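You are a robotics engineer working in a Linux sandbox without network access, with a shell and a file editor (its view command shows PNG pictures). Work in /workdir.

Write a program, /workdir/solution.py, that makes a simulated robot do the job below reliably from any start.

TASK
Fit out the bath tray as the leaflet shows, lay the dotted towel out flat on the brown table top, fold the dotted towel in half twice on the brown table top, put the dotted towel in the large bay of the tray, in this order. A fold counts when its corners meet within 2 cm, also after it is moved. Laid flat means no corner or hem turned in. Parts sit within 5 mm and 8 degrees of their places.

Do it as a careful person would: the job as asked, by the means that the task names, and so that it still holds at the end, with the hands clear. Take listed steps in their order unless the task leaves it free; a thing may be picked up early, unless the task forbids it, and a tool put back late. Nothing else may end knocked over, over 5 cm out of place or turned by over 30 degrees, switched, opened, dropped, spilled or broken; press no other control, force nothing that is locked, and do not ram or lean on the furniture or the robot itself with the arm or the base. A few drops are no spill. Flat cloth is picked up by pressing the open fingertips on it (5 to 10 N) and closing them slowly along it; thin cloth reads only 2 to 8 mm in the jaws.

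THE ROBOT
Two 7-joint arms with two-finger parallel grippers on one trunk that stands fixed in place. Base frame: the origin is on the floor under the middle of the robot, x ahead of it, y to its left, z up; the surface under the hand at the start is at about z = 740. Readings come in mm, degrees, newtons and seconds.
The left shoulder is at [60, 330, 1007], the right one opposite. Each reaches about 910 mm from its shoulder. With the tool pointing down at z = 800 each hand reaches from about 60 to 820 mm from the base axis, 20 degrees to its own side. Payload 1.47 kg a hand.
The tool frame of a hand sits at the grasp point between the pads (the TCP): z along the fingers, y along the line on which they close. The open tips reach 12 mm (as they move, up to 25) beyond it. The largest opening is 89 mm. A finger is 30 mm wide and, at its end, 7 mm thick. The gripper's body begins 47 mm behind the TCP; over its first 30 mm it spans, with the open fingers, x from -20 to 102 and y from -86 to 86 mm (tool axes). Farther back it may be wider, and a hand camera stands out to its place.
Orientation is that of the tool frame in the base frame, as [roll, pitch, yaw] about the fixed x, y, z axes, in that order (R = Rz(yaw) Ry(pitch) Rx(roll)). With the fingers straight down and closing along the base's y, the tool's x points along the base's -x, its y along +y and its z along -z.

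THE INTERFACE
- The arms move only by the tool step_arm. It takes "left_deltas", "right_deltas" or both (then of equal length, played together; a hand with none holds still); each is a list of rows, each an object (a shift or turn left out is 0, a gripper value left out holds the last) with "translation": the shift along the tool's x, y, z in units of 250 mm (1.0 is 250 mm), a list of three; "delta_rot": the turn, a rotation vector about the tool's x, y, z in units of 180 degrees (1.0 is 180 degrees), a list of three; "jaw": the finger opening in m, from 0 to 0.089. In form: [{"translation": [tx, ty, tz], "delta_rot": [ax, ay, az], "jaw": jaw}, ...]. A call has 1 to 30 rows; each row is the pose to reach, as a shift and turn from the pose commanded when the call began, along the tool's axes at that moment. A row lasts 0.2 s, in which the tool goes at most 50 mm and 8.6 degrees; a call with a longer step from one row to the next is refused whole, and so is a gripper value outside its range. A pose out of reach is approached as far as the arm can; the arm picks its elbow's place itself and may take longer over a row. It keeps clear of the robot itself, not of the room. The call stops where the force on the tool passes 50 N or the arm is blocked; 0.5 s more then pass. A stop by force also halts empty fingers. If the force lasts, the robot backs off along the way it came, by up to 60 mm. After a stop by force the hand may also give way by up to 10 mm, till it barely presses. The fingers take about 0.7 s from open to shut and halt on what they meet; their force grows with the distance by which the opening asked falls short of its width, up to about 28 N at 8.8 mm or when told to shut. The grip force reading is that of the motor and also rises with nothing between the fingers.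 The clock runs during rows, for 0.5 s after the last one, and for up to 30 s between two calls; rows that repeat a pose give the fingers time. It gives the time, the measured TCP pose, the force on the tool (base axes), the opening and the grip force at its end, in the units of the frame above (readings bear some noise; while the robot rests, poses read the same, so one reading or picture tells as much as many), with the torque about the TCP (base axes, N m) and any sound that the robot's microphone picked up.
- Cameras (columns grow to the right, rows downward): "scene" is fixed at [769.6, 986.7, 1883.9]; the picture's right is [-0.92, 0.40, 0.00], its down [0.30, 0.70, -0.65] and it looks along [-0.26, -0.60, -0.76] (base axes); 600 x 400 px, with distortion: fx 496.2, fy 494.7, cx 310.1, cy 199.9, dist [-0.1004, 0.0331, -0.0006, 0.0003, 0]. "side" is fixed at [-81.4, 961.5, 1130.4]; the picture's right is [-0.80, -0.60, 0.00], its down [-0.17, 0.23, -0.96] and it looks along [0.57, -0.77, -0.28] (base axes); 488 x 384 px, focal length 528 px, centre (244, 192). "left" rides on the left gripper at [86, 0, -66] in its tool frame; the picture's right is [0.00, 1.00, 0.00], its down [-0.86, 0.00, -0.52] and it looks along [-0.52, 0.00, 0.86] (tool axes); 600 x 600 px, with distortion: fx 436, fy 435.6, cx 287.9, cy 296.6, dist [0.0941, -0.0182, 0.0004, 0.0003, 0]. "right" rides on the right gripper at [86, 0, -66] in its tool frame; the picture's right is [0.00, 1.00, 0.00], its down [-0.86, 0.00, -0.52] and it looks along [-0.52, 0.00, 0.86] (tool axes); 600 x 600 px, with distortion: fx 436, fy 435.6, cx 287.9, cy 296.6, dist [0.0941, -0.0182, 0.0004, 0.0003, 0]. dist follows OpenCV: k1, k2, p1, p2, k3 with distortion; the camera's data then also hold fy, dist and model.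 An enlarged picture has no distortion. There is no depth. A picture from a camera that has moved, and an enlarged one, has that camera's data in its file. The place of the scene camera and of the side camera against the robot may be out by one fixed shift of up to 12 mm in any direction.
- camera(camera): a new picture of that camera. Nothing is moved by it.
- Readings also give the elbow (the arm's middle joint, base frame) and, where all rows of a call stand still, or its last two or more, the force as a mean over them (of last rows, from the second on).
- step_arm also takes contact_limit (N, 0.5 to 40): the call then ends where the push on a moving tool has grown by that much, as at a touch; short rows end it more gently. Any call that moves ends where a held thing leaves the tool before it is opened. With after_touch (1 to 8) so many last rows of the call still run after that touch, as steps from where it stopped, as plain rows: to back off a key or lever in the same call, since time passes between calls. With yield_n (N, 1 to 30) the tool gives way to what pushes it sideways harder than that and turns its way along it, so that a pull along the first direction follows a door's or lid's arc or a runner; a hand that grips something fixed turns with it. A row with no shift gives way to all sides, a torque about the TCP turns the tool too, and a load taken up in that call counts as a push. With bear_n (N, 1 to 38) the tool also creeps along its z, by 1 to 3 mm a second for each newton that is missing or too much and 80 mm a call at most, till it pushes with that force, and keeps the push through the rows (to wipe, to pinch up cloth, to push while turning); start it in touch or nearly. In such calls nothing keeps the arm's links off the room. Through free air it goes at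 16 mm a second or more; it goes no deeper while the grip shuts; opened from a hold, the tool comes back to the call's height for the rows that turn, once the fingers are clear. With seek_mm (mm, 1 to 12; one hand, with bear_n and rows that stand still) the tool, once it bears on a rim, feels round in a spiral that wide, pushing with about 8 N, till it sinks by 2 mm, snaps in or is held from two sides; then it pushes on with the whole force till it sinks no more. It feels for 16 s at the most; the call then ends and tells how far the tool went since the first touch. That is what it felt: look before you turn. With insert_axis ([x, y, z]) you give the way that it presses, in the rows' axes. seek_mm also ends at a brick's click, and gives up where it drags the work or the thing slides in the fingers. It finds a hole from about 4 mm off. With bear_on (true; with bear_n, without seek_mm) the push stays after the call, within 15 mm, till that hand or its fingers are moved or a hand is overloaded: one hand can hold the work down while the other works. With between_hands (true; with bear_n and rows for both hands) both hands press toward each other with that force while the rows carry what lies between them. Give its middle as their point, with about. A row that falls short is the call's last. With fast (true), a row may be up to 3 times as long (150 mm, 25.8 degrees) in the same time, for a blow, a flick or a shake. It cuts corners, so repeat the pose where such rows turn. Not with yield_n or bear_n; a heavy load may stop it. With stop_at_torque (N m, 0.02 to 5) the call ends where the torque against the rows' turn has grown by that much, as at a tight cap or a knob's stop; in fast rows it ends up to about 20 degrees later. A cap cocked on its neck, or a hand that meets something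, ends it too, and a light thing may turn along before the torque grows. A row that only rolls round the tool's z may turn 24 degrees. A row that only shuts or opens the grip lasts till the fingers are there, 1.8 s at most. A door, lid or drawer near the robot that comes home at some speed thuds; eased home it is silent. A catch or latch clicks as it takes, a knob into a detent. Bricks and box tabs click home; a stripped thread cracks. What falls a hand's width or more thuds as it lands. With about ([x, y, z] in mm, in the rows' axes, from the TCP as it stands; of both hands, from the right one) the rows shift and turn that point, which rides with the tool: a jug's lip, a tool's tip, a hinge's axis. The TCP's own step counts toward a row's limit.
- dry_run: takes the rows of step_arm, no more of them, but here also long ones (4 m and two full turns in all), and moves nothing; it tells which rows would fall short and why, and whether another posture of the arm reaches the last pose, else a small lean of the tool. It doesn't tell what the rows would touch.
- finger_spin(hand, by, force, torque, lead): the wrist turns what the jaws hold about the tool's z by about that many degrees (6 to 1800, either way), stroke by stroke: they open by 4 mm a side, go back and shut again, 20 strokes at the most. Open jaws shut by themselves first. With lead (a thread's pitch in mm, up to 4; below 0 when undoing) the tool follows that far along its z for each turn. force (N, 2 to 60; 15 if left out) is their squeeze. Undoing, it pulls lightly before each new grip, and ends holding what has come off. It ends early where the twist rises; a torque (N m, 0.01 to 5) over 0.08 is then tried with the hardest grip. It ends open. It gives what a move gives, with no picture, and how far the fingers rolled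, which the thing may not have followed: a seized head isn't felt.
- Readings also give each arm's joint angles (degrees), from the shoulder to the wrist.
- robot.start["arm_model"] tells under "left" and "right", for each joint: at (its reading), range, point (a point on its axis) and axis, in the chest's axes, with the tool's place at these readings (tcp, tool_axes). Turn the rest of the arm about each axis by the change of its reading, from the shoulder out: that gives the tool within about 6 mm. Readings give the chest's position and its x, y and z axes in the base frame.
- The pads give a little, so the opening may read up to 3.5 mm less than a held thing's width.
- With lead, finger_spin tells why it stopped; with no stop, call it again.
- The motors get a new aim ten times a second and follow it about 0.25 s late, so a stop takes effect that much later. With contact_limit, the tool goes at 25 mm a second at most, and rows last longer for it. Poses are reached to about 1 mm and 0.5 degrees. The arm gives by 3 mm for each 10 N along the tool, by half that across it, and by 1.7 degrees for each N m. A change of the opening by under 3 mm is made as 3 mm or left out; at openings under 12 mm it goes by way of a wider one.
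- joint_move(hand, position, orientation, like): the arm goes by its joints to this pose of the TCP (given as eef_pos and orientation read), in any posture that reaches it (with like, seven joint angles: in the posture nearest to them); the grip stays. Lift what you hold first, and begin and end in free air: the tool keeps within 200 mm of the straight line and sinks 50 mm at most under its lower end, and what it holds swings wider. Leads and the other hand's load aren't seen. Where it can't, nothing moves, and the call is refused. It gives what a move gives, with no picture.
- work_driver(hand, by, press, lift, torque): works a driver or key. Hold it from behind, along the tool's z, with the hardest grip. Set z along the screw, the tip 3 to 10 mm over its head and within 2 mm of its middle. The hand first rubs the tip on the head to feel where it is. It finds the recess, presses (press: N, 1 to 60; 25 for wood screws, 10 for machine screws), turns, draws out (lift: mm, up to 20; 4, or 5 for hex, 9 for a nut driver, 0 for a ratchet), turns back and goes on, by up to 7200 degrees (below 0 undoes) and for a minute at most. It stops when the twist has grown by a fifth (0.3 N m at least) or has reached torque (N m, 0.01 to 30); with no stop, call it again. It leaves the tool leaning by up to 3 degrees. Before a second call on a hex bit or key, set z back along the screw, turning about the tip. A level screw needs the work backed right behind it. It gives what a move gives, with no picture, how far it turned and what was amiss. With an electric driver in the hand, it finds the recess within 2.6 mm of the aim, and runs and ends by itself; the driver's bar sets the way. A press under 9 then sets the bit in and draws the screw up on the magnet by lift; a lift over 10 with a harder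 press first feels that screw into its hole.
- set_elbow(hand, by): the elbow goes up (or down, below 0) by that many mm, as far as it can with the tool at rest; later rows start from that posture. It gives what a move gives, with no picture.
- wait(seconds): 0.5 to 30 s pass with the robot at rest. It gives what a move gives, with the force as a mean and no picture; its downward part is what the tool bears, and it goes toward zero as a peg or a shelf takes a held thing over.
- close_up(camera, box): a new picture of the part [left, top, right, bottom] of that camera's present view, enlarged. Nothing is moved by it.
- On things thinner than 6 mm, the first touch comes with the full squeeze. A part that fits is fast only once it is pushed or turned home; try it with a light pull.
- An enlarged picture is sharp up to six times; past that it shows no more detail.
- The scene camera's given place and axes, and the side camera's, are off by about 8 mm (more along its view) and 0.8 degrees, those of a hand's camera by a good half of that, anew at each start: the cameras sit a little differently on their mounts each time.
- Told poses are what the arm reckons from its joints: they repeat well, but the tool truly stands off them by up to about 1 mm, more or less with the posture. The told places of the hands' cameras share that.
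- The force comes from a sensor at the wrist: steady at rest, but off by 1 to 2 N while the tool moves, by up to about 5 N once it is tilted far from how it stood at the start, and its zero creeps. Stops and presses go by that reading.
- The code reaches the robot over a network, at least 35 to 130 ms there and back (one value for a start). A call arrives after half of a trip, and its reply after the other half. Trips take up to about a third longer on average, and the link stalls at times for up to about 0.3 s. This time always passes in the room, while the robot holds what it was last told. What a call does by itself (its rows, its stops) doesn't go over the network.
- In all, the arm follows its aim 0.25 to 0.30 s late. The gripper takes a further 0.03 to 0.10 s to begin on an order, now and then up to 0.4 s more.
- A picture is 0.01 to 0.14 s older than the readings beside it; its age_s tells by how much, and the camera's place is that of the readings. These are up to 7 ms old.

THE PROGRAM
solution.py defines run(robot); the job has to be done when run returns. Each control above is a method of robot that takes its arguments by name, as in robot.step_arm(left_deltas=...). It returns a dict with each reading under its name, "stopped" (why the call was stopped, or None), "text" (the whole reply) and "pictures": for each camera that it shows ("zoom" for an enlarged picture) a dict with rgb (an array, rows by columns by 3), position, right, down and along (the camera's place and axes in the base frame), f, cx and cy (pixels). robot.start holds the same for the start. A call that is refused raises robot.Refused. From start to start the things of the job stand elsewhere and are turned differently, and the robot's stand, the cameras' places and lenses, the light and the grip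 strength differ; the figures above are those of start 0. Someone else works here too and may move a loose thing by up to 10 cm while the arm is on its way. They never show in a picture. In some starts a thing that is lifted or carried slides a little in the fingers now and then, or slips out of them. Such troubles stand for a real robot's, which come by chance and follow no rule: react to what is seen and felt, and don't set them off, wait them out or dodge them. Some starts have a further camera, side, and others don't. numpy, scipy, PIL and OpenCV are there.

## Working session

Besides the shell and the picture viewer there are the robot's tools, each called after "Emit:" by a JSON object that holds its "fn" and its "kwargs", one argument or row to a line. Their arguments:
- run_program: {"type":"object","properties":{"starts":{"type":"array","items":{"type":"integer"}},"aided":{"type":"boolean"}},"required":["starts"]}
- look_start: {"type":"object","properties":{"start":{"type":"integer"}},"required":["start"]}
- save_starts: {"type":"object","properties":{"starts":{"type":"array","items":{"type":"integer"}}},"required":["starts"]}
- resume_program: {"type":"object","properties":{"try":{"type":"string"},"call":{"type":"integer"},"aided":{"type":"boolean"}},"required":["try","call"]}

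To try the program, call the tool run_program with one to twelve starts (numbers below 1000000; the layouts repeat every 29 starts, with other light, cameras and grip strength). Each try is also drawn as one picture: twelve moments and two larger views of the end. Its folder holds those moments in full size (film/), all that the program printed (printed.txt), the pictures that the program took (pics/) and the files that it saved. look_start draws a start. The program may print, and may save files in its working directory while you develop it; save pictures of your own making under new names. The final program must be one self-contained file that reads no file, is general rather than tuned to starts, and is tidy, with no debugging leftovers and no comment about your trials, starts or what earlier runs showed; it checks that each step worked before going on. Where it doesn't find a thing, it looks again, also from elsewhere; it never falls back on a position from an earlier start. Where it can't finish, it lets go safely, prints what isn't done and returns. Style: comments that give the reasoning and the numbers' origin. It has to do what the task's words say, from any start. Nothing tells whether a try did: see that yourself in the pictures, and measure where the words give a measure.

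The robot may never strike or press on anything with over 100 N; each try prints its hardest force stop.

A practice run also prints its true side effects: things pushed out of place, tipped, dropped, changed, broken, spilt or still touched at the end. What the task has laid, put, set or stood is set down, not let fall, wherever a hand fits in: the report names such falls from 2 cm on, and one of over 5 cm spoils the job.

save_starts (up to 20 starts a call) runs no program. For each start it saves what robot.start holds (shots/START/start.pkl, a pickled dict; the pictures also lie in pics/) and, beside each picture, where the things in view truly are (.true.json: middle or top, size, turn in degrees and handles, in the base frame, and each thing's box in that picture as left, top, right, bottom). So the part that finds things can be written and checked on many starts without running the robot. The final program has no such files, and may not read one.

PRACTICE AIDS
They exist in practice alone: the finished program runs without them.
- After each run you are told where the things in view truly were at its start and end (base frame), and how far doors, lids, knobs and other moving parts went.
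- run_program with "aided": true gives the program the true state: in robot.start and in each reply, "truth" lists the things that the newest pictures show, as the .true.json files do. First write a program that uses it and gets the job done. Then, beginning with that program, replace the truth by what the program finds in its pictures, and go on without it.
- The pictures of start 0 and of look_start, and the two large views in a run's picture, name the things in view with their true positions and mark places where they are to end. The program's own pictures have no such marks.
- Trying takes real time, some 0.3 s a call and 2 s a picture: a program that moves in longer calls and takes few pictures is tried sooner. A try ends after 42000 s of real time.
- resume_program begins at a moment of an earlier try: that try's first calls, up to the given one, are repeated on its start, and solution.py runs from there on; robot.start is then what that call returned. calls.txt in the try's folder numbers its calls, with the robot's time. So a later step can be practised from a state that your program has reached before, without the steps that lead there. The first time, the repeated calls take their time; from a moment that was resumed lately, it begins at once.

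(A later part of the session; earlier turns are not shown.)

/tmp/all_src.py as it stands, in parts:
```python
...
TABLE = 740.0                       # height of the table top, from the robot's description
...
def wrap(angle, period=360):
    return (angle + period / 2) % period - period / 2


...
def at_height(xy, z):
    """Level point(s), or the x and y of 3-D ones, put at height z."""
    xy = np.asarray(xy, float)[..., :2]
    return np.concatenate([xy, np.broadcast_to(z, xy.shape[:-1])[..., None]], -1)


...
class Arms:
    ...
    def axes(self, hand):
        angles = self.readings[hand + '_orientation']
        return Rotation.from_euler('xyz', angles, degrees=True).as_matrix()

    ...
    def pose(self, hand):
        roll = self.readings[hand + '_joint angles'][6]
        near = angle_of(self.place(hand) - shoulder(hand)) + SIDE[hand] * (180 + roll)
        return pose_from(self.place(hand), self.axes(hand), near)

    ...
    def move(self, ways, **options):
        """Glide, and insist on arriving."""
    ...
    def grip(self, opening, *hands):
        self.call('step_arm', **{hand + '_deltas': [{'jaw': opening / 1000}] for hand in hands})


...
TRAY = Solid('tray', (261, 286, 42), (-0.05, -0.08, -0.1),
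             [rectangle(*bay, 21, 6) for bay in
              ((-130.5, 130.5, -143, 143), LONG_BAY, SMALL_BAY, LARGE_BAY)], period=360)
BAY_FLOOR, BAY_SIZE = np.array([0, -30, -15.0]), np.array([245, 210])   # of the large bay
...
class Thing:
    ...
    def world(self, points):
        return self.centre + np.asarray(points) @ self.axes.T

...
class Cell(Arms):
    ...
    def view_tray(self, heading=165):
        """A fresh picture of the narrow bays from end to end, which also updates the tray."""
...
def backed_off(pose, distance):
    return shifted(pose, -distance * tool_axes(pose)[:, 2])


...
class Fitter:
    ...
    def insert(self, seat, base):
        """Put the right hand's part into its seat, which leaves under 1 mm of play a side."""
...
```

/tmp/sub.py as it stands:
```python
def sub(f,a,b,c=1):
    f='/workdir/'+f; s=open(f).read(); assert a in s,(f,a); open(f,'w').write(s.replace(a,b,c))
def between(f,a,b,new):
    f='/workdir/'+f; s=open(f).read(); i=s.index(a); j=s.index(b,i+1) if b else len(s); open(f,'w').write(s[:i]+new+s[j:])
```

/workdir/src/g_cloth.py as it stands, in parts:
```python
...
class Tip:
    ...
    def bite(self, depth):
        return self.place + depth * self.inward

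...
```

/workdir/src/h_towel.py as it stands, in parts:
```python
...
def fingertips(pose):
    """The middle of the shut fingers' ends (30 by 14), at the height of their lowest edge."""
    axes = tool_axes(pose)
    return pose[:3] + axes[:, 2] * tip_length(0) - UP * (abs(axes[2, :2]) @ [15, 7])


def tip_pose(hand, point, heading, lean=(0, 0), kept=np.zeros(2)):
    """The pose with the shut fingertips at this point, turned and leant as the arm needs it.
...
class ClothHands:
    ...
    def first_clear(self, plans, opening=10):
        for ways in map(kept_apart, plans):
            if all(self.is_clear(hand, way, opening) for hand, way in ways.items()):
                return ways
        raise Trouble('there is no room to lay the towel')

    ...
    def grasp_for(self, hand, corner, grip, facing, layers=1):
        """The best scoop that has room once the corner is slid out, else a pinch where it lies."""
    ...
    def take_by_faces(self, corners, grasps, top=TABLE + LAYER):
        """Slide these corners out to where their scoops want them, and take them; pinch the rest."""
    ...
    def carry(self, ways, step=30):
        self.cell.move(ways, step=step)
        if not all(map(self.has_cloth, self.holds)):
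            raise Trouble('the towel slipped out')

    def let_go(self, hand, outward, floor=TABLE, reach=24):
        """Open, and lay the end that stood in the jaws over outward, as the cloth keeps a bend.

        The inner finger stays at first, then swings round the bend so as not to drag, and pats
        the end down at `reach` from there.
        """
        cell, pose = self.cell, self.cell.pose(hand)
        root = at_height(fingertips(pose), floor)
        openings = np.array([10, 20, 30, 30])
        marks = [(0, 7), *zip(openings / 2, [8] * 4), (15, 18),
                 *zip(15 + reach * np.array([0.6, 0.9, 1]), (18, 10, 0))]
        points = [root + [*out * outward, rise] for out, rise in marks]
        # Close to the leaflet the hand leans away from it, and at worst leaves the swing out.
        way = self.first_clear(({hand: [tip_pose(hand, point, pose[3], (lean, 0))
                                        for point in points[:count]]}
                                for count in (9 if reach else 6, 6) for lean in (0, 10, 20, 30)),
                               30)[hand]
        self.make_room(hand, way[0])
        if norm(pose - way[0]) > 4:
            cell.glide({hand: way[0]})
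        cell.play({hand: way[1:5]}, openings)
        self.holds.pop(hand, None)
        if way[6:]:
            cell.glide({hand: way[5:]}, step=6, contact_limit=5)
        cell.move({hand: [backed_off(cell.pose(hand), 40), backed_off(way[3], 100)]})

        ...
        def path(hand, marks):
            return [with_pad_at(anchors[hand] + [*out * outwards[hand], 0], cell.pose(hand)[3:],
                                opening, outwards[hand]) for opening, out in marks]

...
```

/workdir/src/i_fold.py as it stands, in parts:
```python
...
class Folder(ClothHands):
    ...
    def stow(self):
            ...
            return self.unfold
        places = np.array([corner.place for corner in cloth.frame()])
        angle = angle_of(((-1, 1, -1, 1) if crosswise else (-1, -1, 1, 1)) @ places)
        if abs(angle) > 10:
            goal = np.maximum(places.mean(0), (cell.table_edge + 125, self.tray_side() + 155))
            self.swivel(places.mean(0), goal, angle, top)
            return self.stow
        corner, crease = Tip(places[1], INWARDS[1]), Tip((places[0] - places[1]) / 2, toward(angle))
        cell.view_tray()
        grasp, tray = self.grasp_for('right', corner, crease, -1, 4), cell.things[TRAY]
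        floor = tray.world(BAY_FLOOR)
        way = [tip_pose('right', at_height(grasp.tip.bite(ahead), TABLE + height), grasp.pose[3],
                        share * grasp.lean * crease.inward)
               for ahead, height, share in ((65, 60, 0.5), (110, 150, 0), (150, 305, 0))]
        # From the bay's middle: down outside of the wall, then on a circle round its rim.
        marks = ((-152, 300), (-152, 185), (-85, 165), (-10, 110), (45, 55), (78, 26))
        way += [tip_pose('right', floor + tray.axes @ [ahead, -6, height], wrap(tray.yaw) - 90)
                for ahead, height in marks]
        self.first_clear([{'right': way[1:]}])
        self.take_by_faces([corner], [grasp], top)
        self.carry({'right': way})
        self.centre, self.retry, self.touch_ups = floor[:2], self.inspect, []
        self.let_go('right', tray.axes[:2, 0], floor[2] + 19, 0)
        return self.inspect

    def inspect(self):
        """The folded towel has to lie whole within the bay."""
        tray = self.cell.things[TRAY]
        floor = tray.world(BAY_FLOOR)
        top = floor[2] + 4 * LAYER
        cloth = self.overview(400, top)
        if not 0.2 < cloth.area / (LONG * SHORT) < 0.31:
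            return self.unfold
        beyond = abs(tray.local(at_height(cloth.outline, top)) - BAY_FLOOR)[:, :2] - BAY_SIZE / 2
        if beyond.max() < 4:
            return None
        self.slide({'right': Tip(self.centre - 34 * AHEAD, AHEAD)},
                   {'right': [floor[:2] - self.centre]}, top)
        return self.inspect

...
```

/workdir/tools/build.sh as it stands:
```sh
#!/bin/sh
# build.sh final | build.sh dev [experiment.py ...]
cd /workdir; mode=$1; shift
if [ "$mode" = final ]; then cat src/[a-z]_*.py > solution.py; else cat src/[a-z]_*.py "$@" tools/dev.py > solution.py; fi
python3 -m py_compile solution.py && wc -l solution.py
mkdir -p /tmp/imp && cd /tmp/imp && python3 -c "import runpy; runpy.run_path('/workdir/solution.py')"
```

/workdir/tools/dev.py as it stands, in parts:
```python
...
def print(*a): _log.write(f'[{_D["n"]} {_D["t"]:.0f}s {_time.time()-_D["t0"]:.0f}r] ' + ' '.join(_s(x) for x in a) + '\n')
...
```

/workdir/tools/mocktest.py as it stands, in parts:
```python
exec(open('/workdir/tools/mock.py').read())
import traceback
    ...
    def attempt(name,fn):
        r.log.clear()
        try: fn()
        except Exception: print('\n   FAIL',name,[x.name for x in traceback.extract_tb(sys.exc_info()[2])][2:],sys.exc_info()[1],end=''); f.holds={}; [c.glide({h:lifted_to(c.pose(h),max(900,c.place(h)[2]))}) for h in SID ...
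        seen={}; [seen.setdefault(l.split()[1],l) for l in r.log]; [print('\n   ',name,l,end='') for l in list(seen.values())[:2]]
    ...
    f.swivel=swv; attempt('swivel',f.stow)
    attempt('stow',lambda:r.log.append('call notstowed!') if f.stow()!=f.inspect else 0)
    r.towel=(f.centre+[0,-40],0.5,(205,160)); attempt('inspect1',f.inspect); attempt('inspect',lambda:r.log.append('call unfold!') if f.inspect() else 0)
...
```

View /tmp/v/a.png

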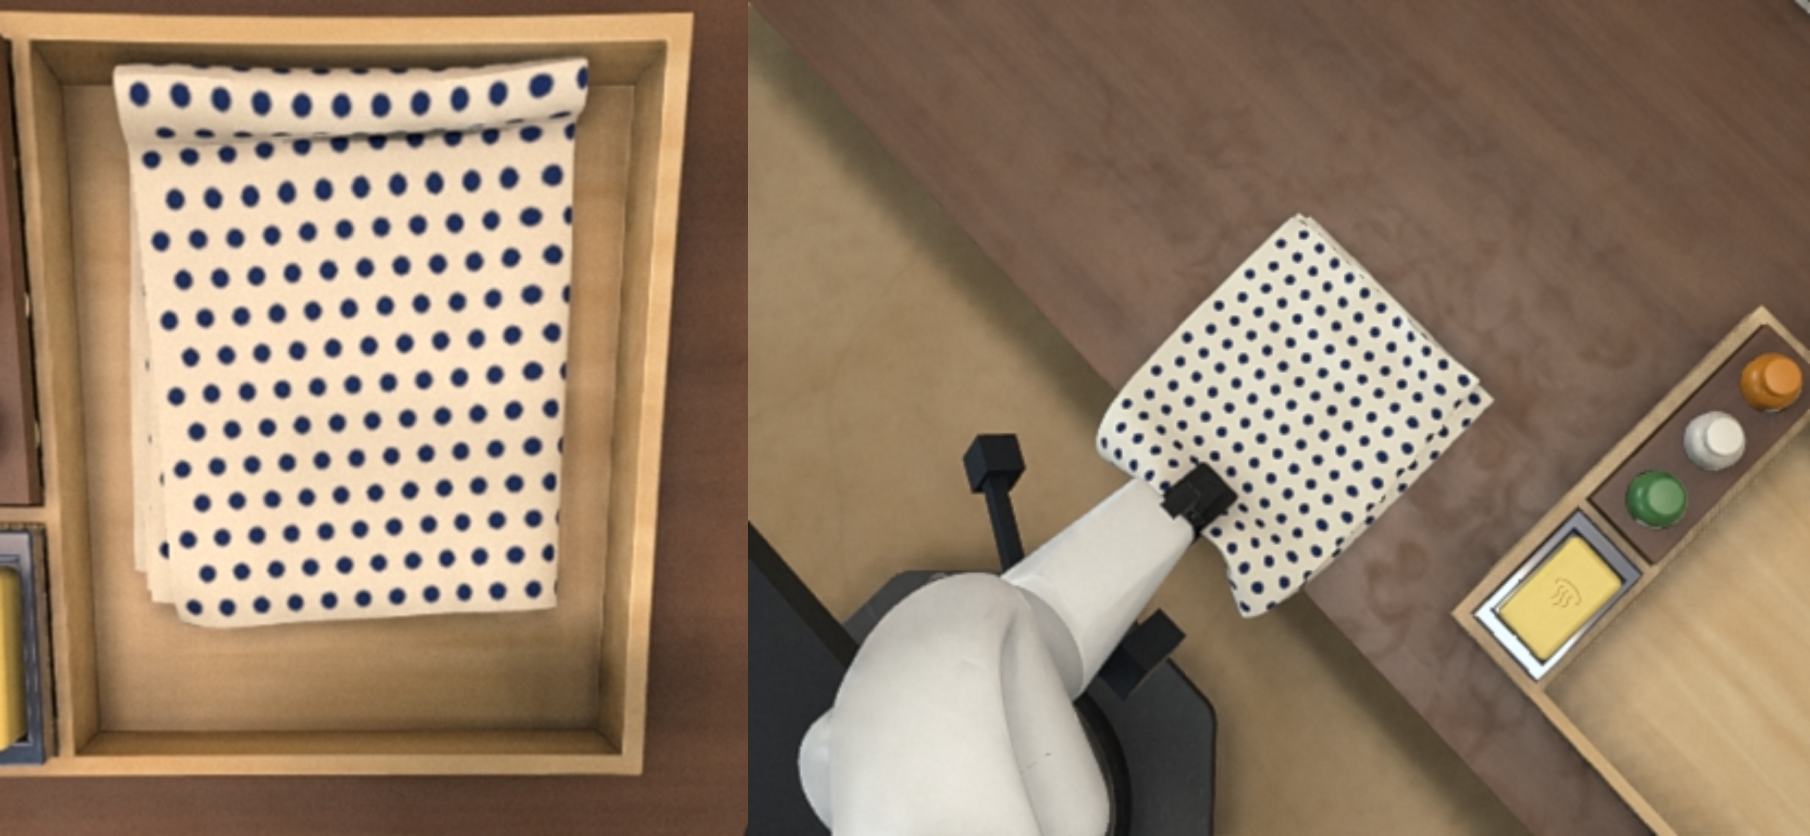

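```bash
cd /workdir
cat > /tmp/e11.py <<'EOF'
import sys; sys.path.insert(0,'/workdir/tools')
from sub import *
H,I,G='src/h_towel.py','src/i_fold.py','src/g_cloth.py'
between(I,"        cell.view_tray()\n        grasp, tray","    def inspect(self):",'''        cell.view_tray()
        grasp, tray = self.grasp_for('right', corner, crease, -1, 2), cell.things[TRAY]
        floor = tray.world(BAY_FLOOR)
        lift = [tip_pose('right', at_height(grasp.tip.bite(ahead), TABLE + height), grasp.pose[3],
                         share * grasp.lean * crease.inward)
                for ahead, height, share in ((55, 60, 0.5), (100, 150, 0), (150, 305, 0))]

        def way_in(lean):
            """Down outside of the wall and round its rim. A sharp bend at the jaws would stay
            and fan the layers out, so a hand that has no room to lean lets go higher up."""
            marks = ((-152, 300, 0), (-152, 190, 0), (-85, 170, 0), (-10, 115, 0.3),
                     (40, 68, 0.7), (99 - grasp.jaws[0], 46 - 0.6 * lean, 1))
            way = [tip_pose('right', floor + tray.axes @ [ahead, -6, height], wrap(tray.yaw) - 90,
                            -share * lean * tray.axes[:2, 0]) for ahead, height, share in marks]
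            return {'right': [*way, backed_off(way[-1], 70)]}

        way = self.first_clear(map(way_in, (35, 25, 15, 0)), 26)['right']
        self.take_by_faces([corner], [grasp], top)
        self.carry({'right': lift + way[:-1]})
        self.centre, self.retry, self.touch_ups, self.holds = floor[:2], self.inspect, [], {}
        cell.grip(26, 'right')
        cell.move({'right': way[-1]}, step=12)
        return self.inspect

''')
sub(H,"def let_go(self, hand, outward, floor=TABLE, reach=24):","def let_go(self, hand, outward):")
sub(H,"the end down at `reach` from there.","the end down.")
sub(H,"root = at_height(fingertips(pose), floor)","root = at_height(fingertips(pose), TABLE)")
sub(H,"""(15, 18),
                 *zip(15 + reach * np.array([0.6, 0.9, 1]), (18, 10, 0))]""","""(15, 18), (29, 18), (37, 10), (39, 0)]""")
sub(H,"for count in (9 if reach else 6, 6) for lean","for count in (9, 6) for lean")
sub('tools/mocktest.py',"""    attempt('stow',lambda""","""    _g=c.grip; c.grip=lambda o,*h:(print('g',c.pose('right')[4:].round(),end='') if o==26 else 0,_g(o,*h))
    attempt('stow',lambda""")
EOF
python3 /tmp/e11.py; sh tools/build.sh dev && python3 tools/mocktest.py | cut -c1-200 | awk '{print}' | sed 's/cpu [0-9.]*//g'
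```

```text
2807 solution.py
## 0 (295.0, -107.0) [630.  33.] [ 15. 140.]  [45, 45]w [44, 44] [45, 0]w [29] w [44] [45]g [-35.   0.] sim 234 
## 1 (345.0, -157.0) [683.   3.] [ 18. 160.]  [45, 45]w [44, 44] [45, 0]w [29] w [44] [45]g [-25.   0.] sim 234 
## 2 (195.0, -107.0) [542.  73.] [ 27. 180.]  [0, 45]w [44, 44] 
    fold1 call 8 left [218. 452. 762. 225.  -0.   0.] spare 526 roll 7
    fold1 call 9 left [209. 452. 815. 225.  -0.   0.] spare 520 roll 6[35, 0]w [29] w [44] 
    fold2 call 48 right [243. 158. 870.   0.  -0. -45.] gap 0[0]g [-35.   0.] sim 224 
## 3 (345.0, -207.0) [668.  13.] [  3. 220.]  [45, 45]w [44, 44] [45, 0]w [29] w [44] [45]g [-25.   0.] sim 237 
## 4 (395.0, -257.0) [721. -57.] [  6. 200.]  [45, 45]w [44, 44] [45, 0]w [29] w [44] [45]g [-15.  -0.] sim 238 
## 7 (395.0, -257.0) [733. -57.] [ 18. 200.]  [45, 45]w [44, 44] [45, 0]w [29] w [44] [45]g [-15.  -0.] sim 238 
## 9 (395.0, -157.0) [718. -57.] [  3. 100.]  [45, 45]w [44, 44] [45, 0]w [29] w [44] [45]g [-15.  -0.] sim 232 
## 10 (245.0, -257.0) [571.  63.] [  6. 320.]  [35, 45]w [44, 44] [45, 0]w [29] w [44] [35]g [-35.  -0.] sim 241 
## 14 (295.0, -207.0) [642.  33.] [ 27. 240.]  [45, 45]w [44, 44] [45, 0]w [29] w [44] [45]g [-35.   0.] sim 238 
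## 16 (245.0, -157.0) [565.  63.] [  0. 220.]  [35, 45]w [44, 44] [45, 0]w [29] w [44] [35]g [-35.  -0.] sim 238 
## 17 (395.0, -207.0) [736. -67.] [ 21. 140.]  [45, 45]w [44, 44] [45, 0]w [29] w [44] [45]g [-15.  -0.] sim 234 
## 20 (345.0, -207.0) [692.  13.] [ 27. 220.]  [45, 45]w [44, 44] [45, 0]w [29] w [44] [45]g [-25.   0.] sim 236 
## 21 (395.0, -307.0) [742. -67.] [ 27. 240.]  [45, 45]w [44, 44] [45, 0]w [29] w [44] [45]g [-15.  -0.] sim 240 
## 22 (395.0, -307.0) [718. -67.] [  3. 240.]  [45, 45]w [44, 44] [45, 0]w [29] w [44] [45]g [-15.  -0.] sim 239 
## 23 (395.0, -257.0) [742. -57.] [ 27. 200.]  [45, 45]w [44, 44] [45, 0]w [29] w [44] [45]g [-15.  -0.] sim 238 
## 24 (395.0, -157.0) [742. -57.] [ 27. 100.]  [45, 45]w [44, 44] [45, 0]w [29] w [44] [45]g [-15.  -0.] sim 233 
## 26 (295.0, -207.0) [621.  33.] [  6. 240.]  [45, 45]w [44, 44] [45, 0]w [29] w [44] [45]g [-35.   0.] sim 238 
```

```bash
cd /workdir && cat src/f_parts.py
```

```text
# ---------------------------------------------------------------------------------------------
# Fitting out the tray
# ---------------------------------------------------------------------------------------------

# The leaflet's steps in its order: the part, what it goes into, where its middle then is in
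# that thing's axes, and how deep it goes in.
LEAFLET_STEPS = ((STAND, TRAY, (47.1, 108, 10), 36),
                 (GREEN, STAND, (-HOLE_PITCH, 0, 20), 50),
                 (PLAIN, STAND, (0, 0, 20), 50),
                 (ORANGE, STAND, (HOLE_PITCH, 0, 20), 50),
                 (DISH, TRAY, (-78.4, 108, 10), 36),
                 (SOAP, DISH, (0, 0, 30), 8))

# How far below a part's top the fingertips go. It leaves some 22 mm of pad for a part that
# slides; the price is that the part sinks the last 2 to 10 mm into its seat by itself.
GRIP_DEPTH = {STAND: 23, DISH: 23, SOAP: 21, GREEN: 48, PLAIN: 48, ORANGE: 48}
HELD = (1, 1, 4, 0.3, 1.5, 0.5)         # how far a part may be from where the jaws took it


def carried(hand, grasp, part, goal):
    """The pose at which a part, taken with this grasp, stands at the goal."""
    spin = goal.axes @ part.axes.T
    place = goal.centre + spin @ (grasp[:3] - part.centre)
    return in_range(hand, pose_from(place, spin @ tool_axes(grasp), 0))


def settled(axes):
    """These axes, levelled so that the side that is lowest lies flat."""
    top = max([*axes.T, *-axes.T], key=lambda axis: axis[2])
    return Rotation.align_vectors([UP], [top])[0].as_matrix() @ axes


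def width_in_jaws(part, pose):
    return part.shape.size[abs(tool_axes(pose)[:, 1] @ part.axes).argmax()]


def backed_off(pose, distance):
    return shifted(pose, -distance * tool_axes(pose)[:, 2])


def hover_over(grasp):
    """Above the grasp, with the open fingertips higher than any part."""
    pose = backed_off(grasp, 45)
    return lifted_to(pose, max(pose[2], TABLE + 135))


class Fitter:
    """Puts the six parts into the tray.

    Only the right hand reaches the tray and mostly only the left one the parts, so the left
    hand sets each part down where the right one can take it.
    """

    def __init__(self, cell):
        self.cell = cell
        self.doubted = set()    # the parts that were once looked at anew for being unsure

    # Planning ----------------------------------------------------------------------------------

    def awkwardness(self, hand, pose, part, points):
        """A cost for having the open hand round a part at this pose; infinite if it cannot be."""
        if not (reachable(hand, pose) and reachable(hand, shifted(hover_over(pose), 50 * UP))):
            return np.inf
        opening = width_in_jaws(part, pose) + 14
        gap = min(clearance(pose, opening, points), clearance(hover_over(pose), OPEN, points),
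                  clearance(pose, opening, self.cell.leaflet, floor=False) - 10)
        on_cloth = clearance(pose, opening, self.cell.heap) < 3
        return np.inf if gap < 2 else (3 * max(14 - gap, 0) + 25 * on_cloth
                                       + 0.08 * abs(wrist_roll(hand, pose)))

    def grasps(self, hand, part, may_lean):
        """Costs and poses for taking an upright part, cheapest first."""
        shape = part.shape
        points = self.cell.obstacles(shape)
        spins = np.arange(0, 360, 90 if shape is SOAP and may_lean else shape.period or 15)
        pitches = range(-48, 49, 12) if may_lean else [0]
        rolls = range(-24, 25, 8) if may_lean and shape.period else [0]
        offsets = (0, 24, -24) if shape is STAND else [0]
        found = []
        for spin, pitch, roll, offset in grid(spins, pitches, rolls, offsets):
            axes = part.axes @ turn(UP * spin) @ turn([roll, 0, 0]) @ tool_axes([0] * 4 + [pitch, 0])
            pad = part.world([offset, 0, shape.size[2] / 2 - GRIP_DEPTH[shape] + 6])
            if shape in (STAND, DISH) and may_lean:
                pad[2] -= 8         # room to spare on the table, for the higher of two tilted pads
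            pose = in_range(hand, pose_from(pad, axes, 0))
            width = width_in_jaws(part, pose)
            pose = backed_off(pose, tip_length(width) - 6)
            lowest = hand_parts(pose, width)[0][:, 2].min() - part.skin[:, 2].min()
            pose[2] += max(3 - lowest, 0)
            cost = self.awkwardness(hand, pose, part, points)
            if cost < np.inf and lowest > -6:
                cost += abs(pitch) + 2 * abs(roll) + abs(offset) / 2 + width - shape.size[1]
                found.append((cost, pose))
        return sorted(found, key=lambda pair: pair[0])[:12]

    def cheapest(self, hand, grasps, part, goals, points):
        """The best pair of a grasp and one of these goals, or None."""
        best = (np.inf, None)
        for (cost, grasp), goal in itertools.product(grasps, goals):
            if cost < best[0]:
                cost += self.awkwardness(hand, carried(hand, grasp, part, goal), goal, points)
                best = min(best, (cost, (grasp, goal)), key=lambda pair: pair[0])
        return best[1]

    def plan_fitting(self, part, seat, base):
        goals = [seat.moved(0, UP * spin) for spin in range(0, 360, part.shape.period or 15)]
        points = self.cell.obstacles(part.shape, base, TRAY)
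        return self.cheapest('right', self.grasps('right', part, False)[:4], part, goals, points)

    def free_places(self, shape, rest, *hands):
        """Ways to put a part on bare table within reach of these hands, roomiest first."""
        cell = self.cell
        points = np.vstack([cell.obstacles(shape), cell.heap])
        tree = cKDTree(points[:, :2])
        spots = grid(np.arange(max(cell.table_edge + 45, 300), 720, 15), np.arange(-240, 600, 15))
        for hand in hands:
            spots = spots[norm(spots - shoulder(hand)[:2]) < 670]
        room = np.minimum(tree.query(spots)[0], spots[:, 0] - cell.table_edge + 10)
        merit = np.minimum(room, 115) - 0.04 * norm(spots - cell.things[TRAY].centre[:2])
        for spot in spots[np.argsort(-merit)[:60]]:
            for yaw in sorted(range(-150, 181, 30), key=abs):
                place = Thing.on_table(shape, spot, turn(UP * yaw) @ rest)
                outline = place.skin[:, :2]
                if tree.query(outline)[0].min() > 14 and outline[:, 0].min() > cell.table_edge + 15:
                    yield place

    def plan_hand_over(self, part, seat, base):
        points = self.cell.obstacles(part.shape)
        for hand in SIDE:
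            grasps = self.grasps(hand, part, True)
            for place in self.free_places(part.shape, UPRIGHT, hand, 'right') if grasps else ():
                plan = self.cheapest(hand, grasps, part, [place], points)
                if plan and self.plan_fitting(place, seat, base):
                    return hand, *plan
        raise Trouble(f'no hand can take the {part.shape.name} where it stands')

    def tippings(self, part, pitches=(45, 55, 35)):
        """Hands and grasps that give a fallen part a quarter turn, and how it then rests.

        It is turned about the line of the jaws, so where that cannot right it at once, it is
        first stood on end. The fingers come aslant, between its present top and the next one;
        from more nearly above they can only take it elsewhere.
        """
        shape = part.shape
        points = self.cell.obstacles(shape)
        rests = [settled(turn(quarter * axis) @ part.axes) for quarter in (90, -90)
                 for axis, size in zip(part.axes.T, shape.size) if abs(axis[2]) < 0.5 and size < 70]
        rests = ([rest for rest in rests if rest[2, 2] > 0.9]
                 or [rest for rest in rests if abs(rest[2, 0]) > 0.9])
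        inset = np.maximum(shape.size / 2 - GRIP_DEPTH[shape] + 10, 0)
        for spin, pitch, rest, hand in itertools.product((0, 180), pitches, rests, SIDE):
            next_top, tipped = part.axes @ rest[2], pitch > 30
            pad = part.world((part.axes[2] + tipped * rest[2]) * inset)
            pose = in_range(hand, [*pad, angle_of(next_top) + spin, *-pitch * next_top[:2]])
            pose = backed_off(pose, tip_length(width_in_jaws(part, pose)) - 2)
            after = Thing.on_table(shape, part.centre, rest if tipped else settled(part.axes))
            if (self.awkwardness(hand, pose, part, points) < np.inf
                    and clearance(carried(hand, pose, part, after), OPEN, SHOULDERS) > 2):
                yield hand, pose, after.axes

    def plan_tipping(self, part):
        points = np.vstack([self.cell.obstacles(part.shape), self.cell.heap])
        for hand, grasp, rest in [*self.tippings(part), *self.tippings(part, (0, 25, -25, -45))]:
            for place in self.free_places(part.shape, rest, hand):
                if (self.cheapest(hand, [(0, grasp)], part, [place], points)
                        and (place.is_upright or any(self.tippings(place)))):
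                    return hand, grasp, place
        raise Trouble(f'no hand can stand the {part.shape.name} up where it lies')

    # Handling ----------------------------------------------------------------------------------

    def forget(self, shape, why):
        self.cell.lost[shape] = self.cell.things.pop(shape).centre
        return Trouble(why)

    def pick(self, hand, part, grasp):
        """Look once more from just above, then take the part and lift it."""
        cell, shape = self.cell, part.shape
        cell.park(OTHER[hand])
        cell.travel(hand, hover_over(grasp), OPEN)
        if not cell.recheck(cell.look(hand), shape):
            raise self.forget(shape, f'the {shape.name} is no longer where it was')
        seen = cell.things[shape]
        if norm(seen.skin - part.skin).max() > 12:
            raise Trouble(f'the {shape.name} has moved')
        grasp, width = carried(hand, grasp, part, seen), width_in_jaws(part, grasp)
        points = np.vstack([cell.obstacles(shape), cell.heap])
        spare = next((gap for gap in (30, 22) if clearance(grasp, width + gap, points) > 4), 14)
        cell.grip(min(width + spare, OPEN), hand)
        cell.move({hand: backed_off(grasp, GRIP_DEPTH[shape] + 18)})
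        if cell.glide({hand: grasp}, step=5, contact_limit=8):
            raise self.forget(shape, f'the fingers met something on their way to the {shape.name}')
        # So close up a part may go unrecognised. The jaws tell if a bottle is gone, but not if
        # a long part has been shifted along them.
        if not cell.recheck(cell.look(hand), shape) and shape.period and shape not in self.doubted:
            self.doubted.add(shape)
            raise Trouble(f'the {shape.name} does not show between the fingers')
        if norm(cell.things[shape].centre - seen.centre) > 8:
            raise Trouble(f'the {shape.name} has moved between the fingers')
        cell.things[shape] = seen
        cell.grip(0, hand)
        if not -5 < cell.opening(hand) - width < 9:
            raise self.forget(shape, f'the jaws did not close on the {shape.name}')
        self.note_grip(hand, cell.things.pop(shape))
        cell.move({hand: shifted(cell.pose(hand), 22 * UP)})

    def note_grip(self, hand, part):
        """The jaws centre a part between them, and square a flat-sided one to themselves."""
        axes = self.cell.axes(hand)
        if part.period:
            across = part.axes[:, abs(axes[:, 1] @ part.axes).argmax()]
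            part = part.moved(0, UP * wrap(angle_of(axes[:, 1]) - angle_of(across), 180))
        centre = (part.centre - self.cell.place(hand)) @ axes
        if abs(axes[2, 1]) < 0.05:
            centre[1] = 0
        self.cell.loads[hand] = Thing(part.shape, centre, axes.T @ part.axes)

    def lower(self, hand, put, step):
        """Lower the load toward `put` till it bears; gives how far above `put` it stopped.

        A stop acts a good row late, and each millimetre too far presses with 3 N.
        """
        heights = np.arange(0, self.cell.place(hand)[2] - put[2] - step / 2, step)[::-1]
        path = [shifted(put, height * UP) for height in heights]
        self.cell.play({hand: path}, [None] * len(path), contact_limit=5)
        return self.cell.place(hand)[2] - put[2]

    def let_go(self, hand, part):
        """Open a little, rise along the fingers, and note where the part should now be."""
        cell = self.cell
        if cell.opening(hand) < 8:
            raise Trouble(f'the {part.shape.name} slipped out')
        cell.grip(min(cell.opening(hand) + 16, OPEN), hand)
        del cell.loads[hand]
        cell.things[part.shape] = part
        pose = cell.pose(hand)
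        cell.move({hand: [backed_off(pose, 45), hover_over(pose)]}, step=25)

    def set_down(self, hand, place):
        cell = self.cell
        put = carried(hand, cell.pose(hand), cell.load_at(hand, cell.pose(hand)), place)
        cell.travel(hand, shifted(put, 22 * UP))
        self.lower(hand, shifted(put, -2 * UP), 2.5)
        self.let_go(hand, place)

    def sight_seat(self, seat, base):
        """Measure the seat and the held part in one picture, so that the camera's error cancels.

        The picture is taken from over the large bay, as the part would hide its seat. Only the
        stand can be measured in the jaws: the other parts are glossy and mirror the tray.
        """
        cell = self.cell
        holder = cell.things[base]
        put = carried('right', cell.pose('right'), cell.load_at('right', cell.pose('right')), seat)
        cell.travel('right', shifted(put, cell.things[TRAY].axes @ [-10, -65, seat.sunk + 30]))
        view, part = cell.look('right'), cell.load_at('right', cell.pose('right'))
        if part.shape is STAND:
            slid = best_of(confirm(view, part.moved(-slide * UP), 2, freedom=HELD)
                           for slide in (0, 4, 8, 12, 16))
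            part = slid if is_sure(slid, 1.5) else part
        seen = confirm(view, holder, 3, cell.covers(base), STILL, 0.1)
        if not is_sure(seen):
            raise Trouble(f'the {base.name} is no longer where it was')
        return part, seat.riding(holder, seen)

    def insert(self, seat, base):
        """Put the right hand's part into its seat, which leaves under 1 mm of play a side."""
        cell = self.cell
        part, seat = self.sight_seat(seat, base)
        put = carried('right', cell.pose('right'), part, seat)
        mouth = put[2] + seat.sunk
        tips_clear = cell.things[base].skin[:, 2].max() + tip_length(cell.opening('right')) + 1
        put = lifted_to(put, max(put[2] - 1, tips_clear))
        cell.move({'right': lifted_to(put, mouth + 18)})
        # A part that has slid in the jaws reaches the bottom early, by 12 mm at the most.
        deep_enough = min(12, mouth - put[2] - 2)
        if self.lower('right', put, 2.5) > deep_enough:
            cell.call('step_arm', right_deltas=[{}] * 3, bear_n=4, seek_mm=4)
            if self.lower('right', put, 2.5) > 12:
                raise Trouble(f'the {part.shape.name} does not go in')
        self.let_go('right', seat)

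    # The steps ---------------------------------------------------------------------------------

    def seat(self, shape, base, place, depth):
        holder = self.cell.things[base]
        return Thing(shape, holder.world(place), holder.axes, depth)

    def is_seated(self, step):
        """Judge from slanting views, in which a part that sits high or askew seems shifted."""
        cell, (shape, base) = self.cell, step[:2]
        for heading in (165, 115):
            view = cell.view_tray(heading)
            seat = cell.things[shape] = self.seat(*step)
            part = confirm(view, seat, 10, cell.covers(shape), least=0.4)
            # What it sits in has some play of its own, and may have been nudged.
            holder = confirm(view, cell.things[base], 8, cell.covers(base), least=0.2)
            seats = [seat] + [seat.riding(cell.things[base], holder)] * bool(is_sure(holder))
            if is_sure(part, 0.7) and any(norm(part.centre - each.centre) < 4.5 for each in seats):
                return True
        cell.lost[shape] = cell.things.pop(shape).centre
        return False

    def advance(self, step):
        """Do the next thing for this step's part; tells if it is now in its seat."""
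        cell, (shape, base) = self.cell, step[:2]
        if shape not in cell.things:
            # It may have slipped out of the jaws right into its seat.
            if norm(cell.lost.get(shape, 0) - self.seat(*step).centre) < 99 and self.is_seated(step):
                return True
            cell.find(shape)
        part, seat = cell.things[shape], self.seat(*step)
        plan = part.is_upright and self.plan_fitting(part, seat, base)
        if plan:
            self.pick('right', part, plan[0])
            self.insert(plan[1], base)
            return self.is_seated(step)
        hand, grasp, spot = (self.plan_hand_over(part, seat, base) if part.is_upright
                             else self.plan_tipping(part))
        self.pick(hand, part, grasp)
        self.set_down(hand, spot)
        return False

    def put_aside(self, hand):
        """Set the hand's load down on the side that is now lowest."""
        pose = self.cell.pose(hand)
        part = self.cell.load_at(hand, pose)
        points = self.cell.obstacles()
        for place in self.free_places(part.shape, settled(part.axes), hand):
            if self.cheapest(hand, [(0, pose)], part, [place], points):
                return self.set_down(hand, place)
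        raise Trouble(f'there is no room to set the {part.shape.name} down')

    def recover(self):
        """Empty the hands and lift them clear."""
        cell = self.cell
        for hand in SIDE:
            if hand in cell.loads:
                cell.grip(0, hand)
                if cell.opening(hand) > 8:
                    self.put_aside(hand)
                else:
                    cell.lost[cell.loads.pop(hand).shape] = cell.place(hand)
            if cell.place(hand)[2] < TABLE + 130:
                cell.grip(min(cell.opening(hand) + 14, OPEN), hand)
                cell.glide({hand: hover_over(cell.pose(hand))})

    def fit(self, step):
        troubled = False
        for _ in range(10):
            try:
                if troubled:
                    self.recover()
                    self.cell.view_tray()
                troubled = False
                if self.advance(step):
                    return True
            except TROUBLES as trouble:
                print(f'Trying again: {trouble}.')
                troubled = True
        with contextlib.suppress(*TROUBLES):
            self.recover()
        return False

    def fit_out(self):
        """Follow the leaflet's steps; gives the parts that could not be fitted."""
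        left_out = []
        for step in LEAFLET_STEPS:
            if step[1] in left_out or not self.fit(step):
                left_out.append(step[0])
        return left_out
```

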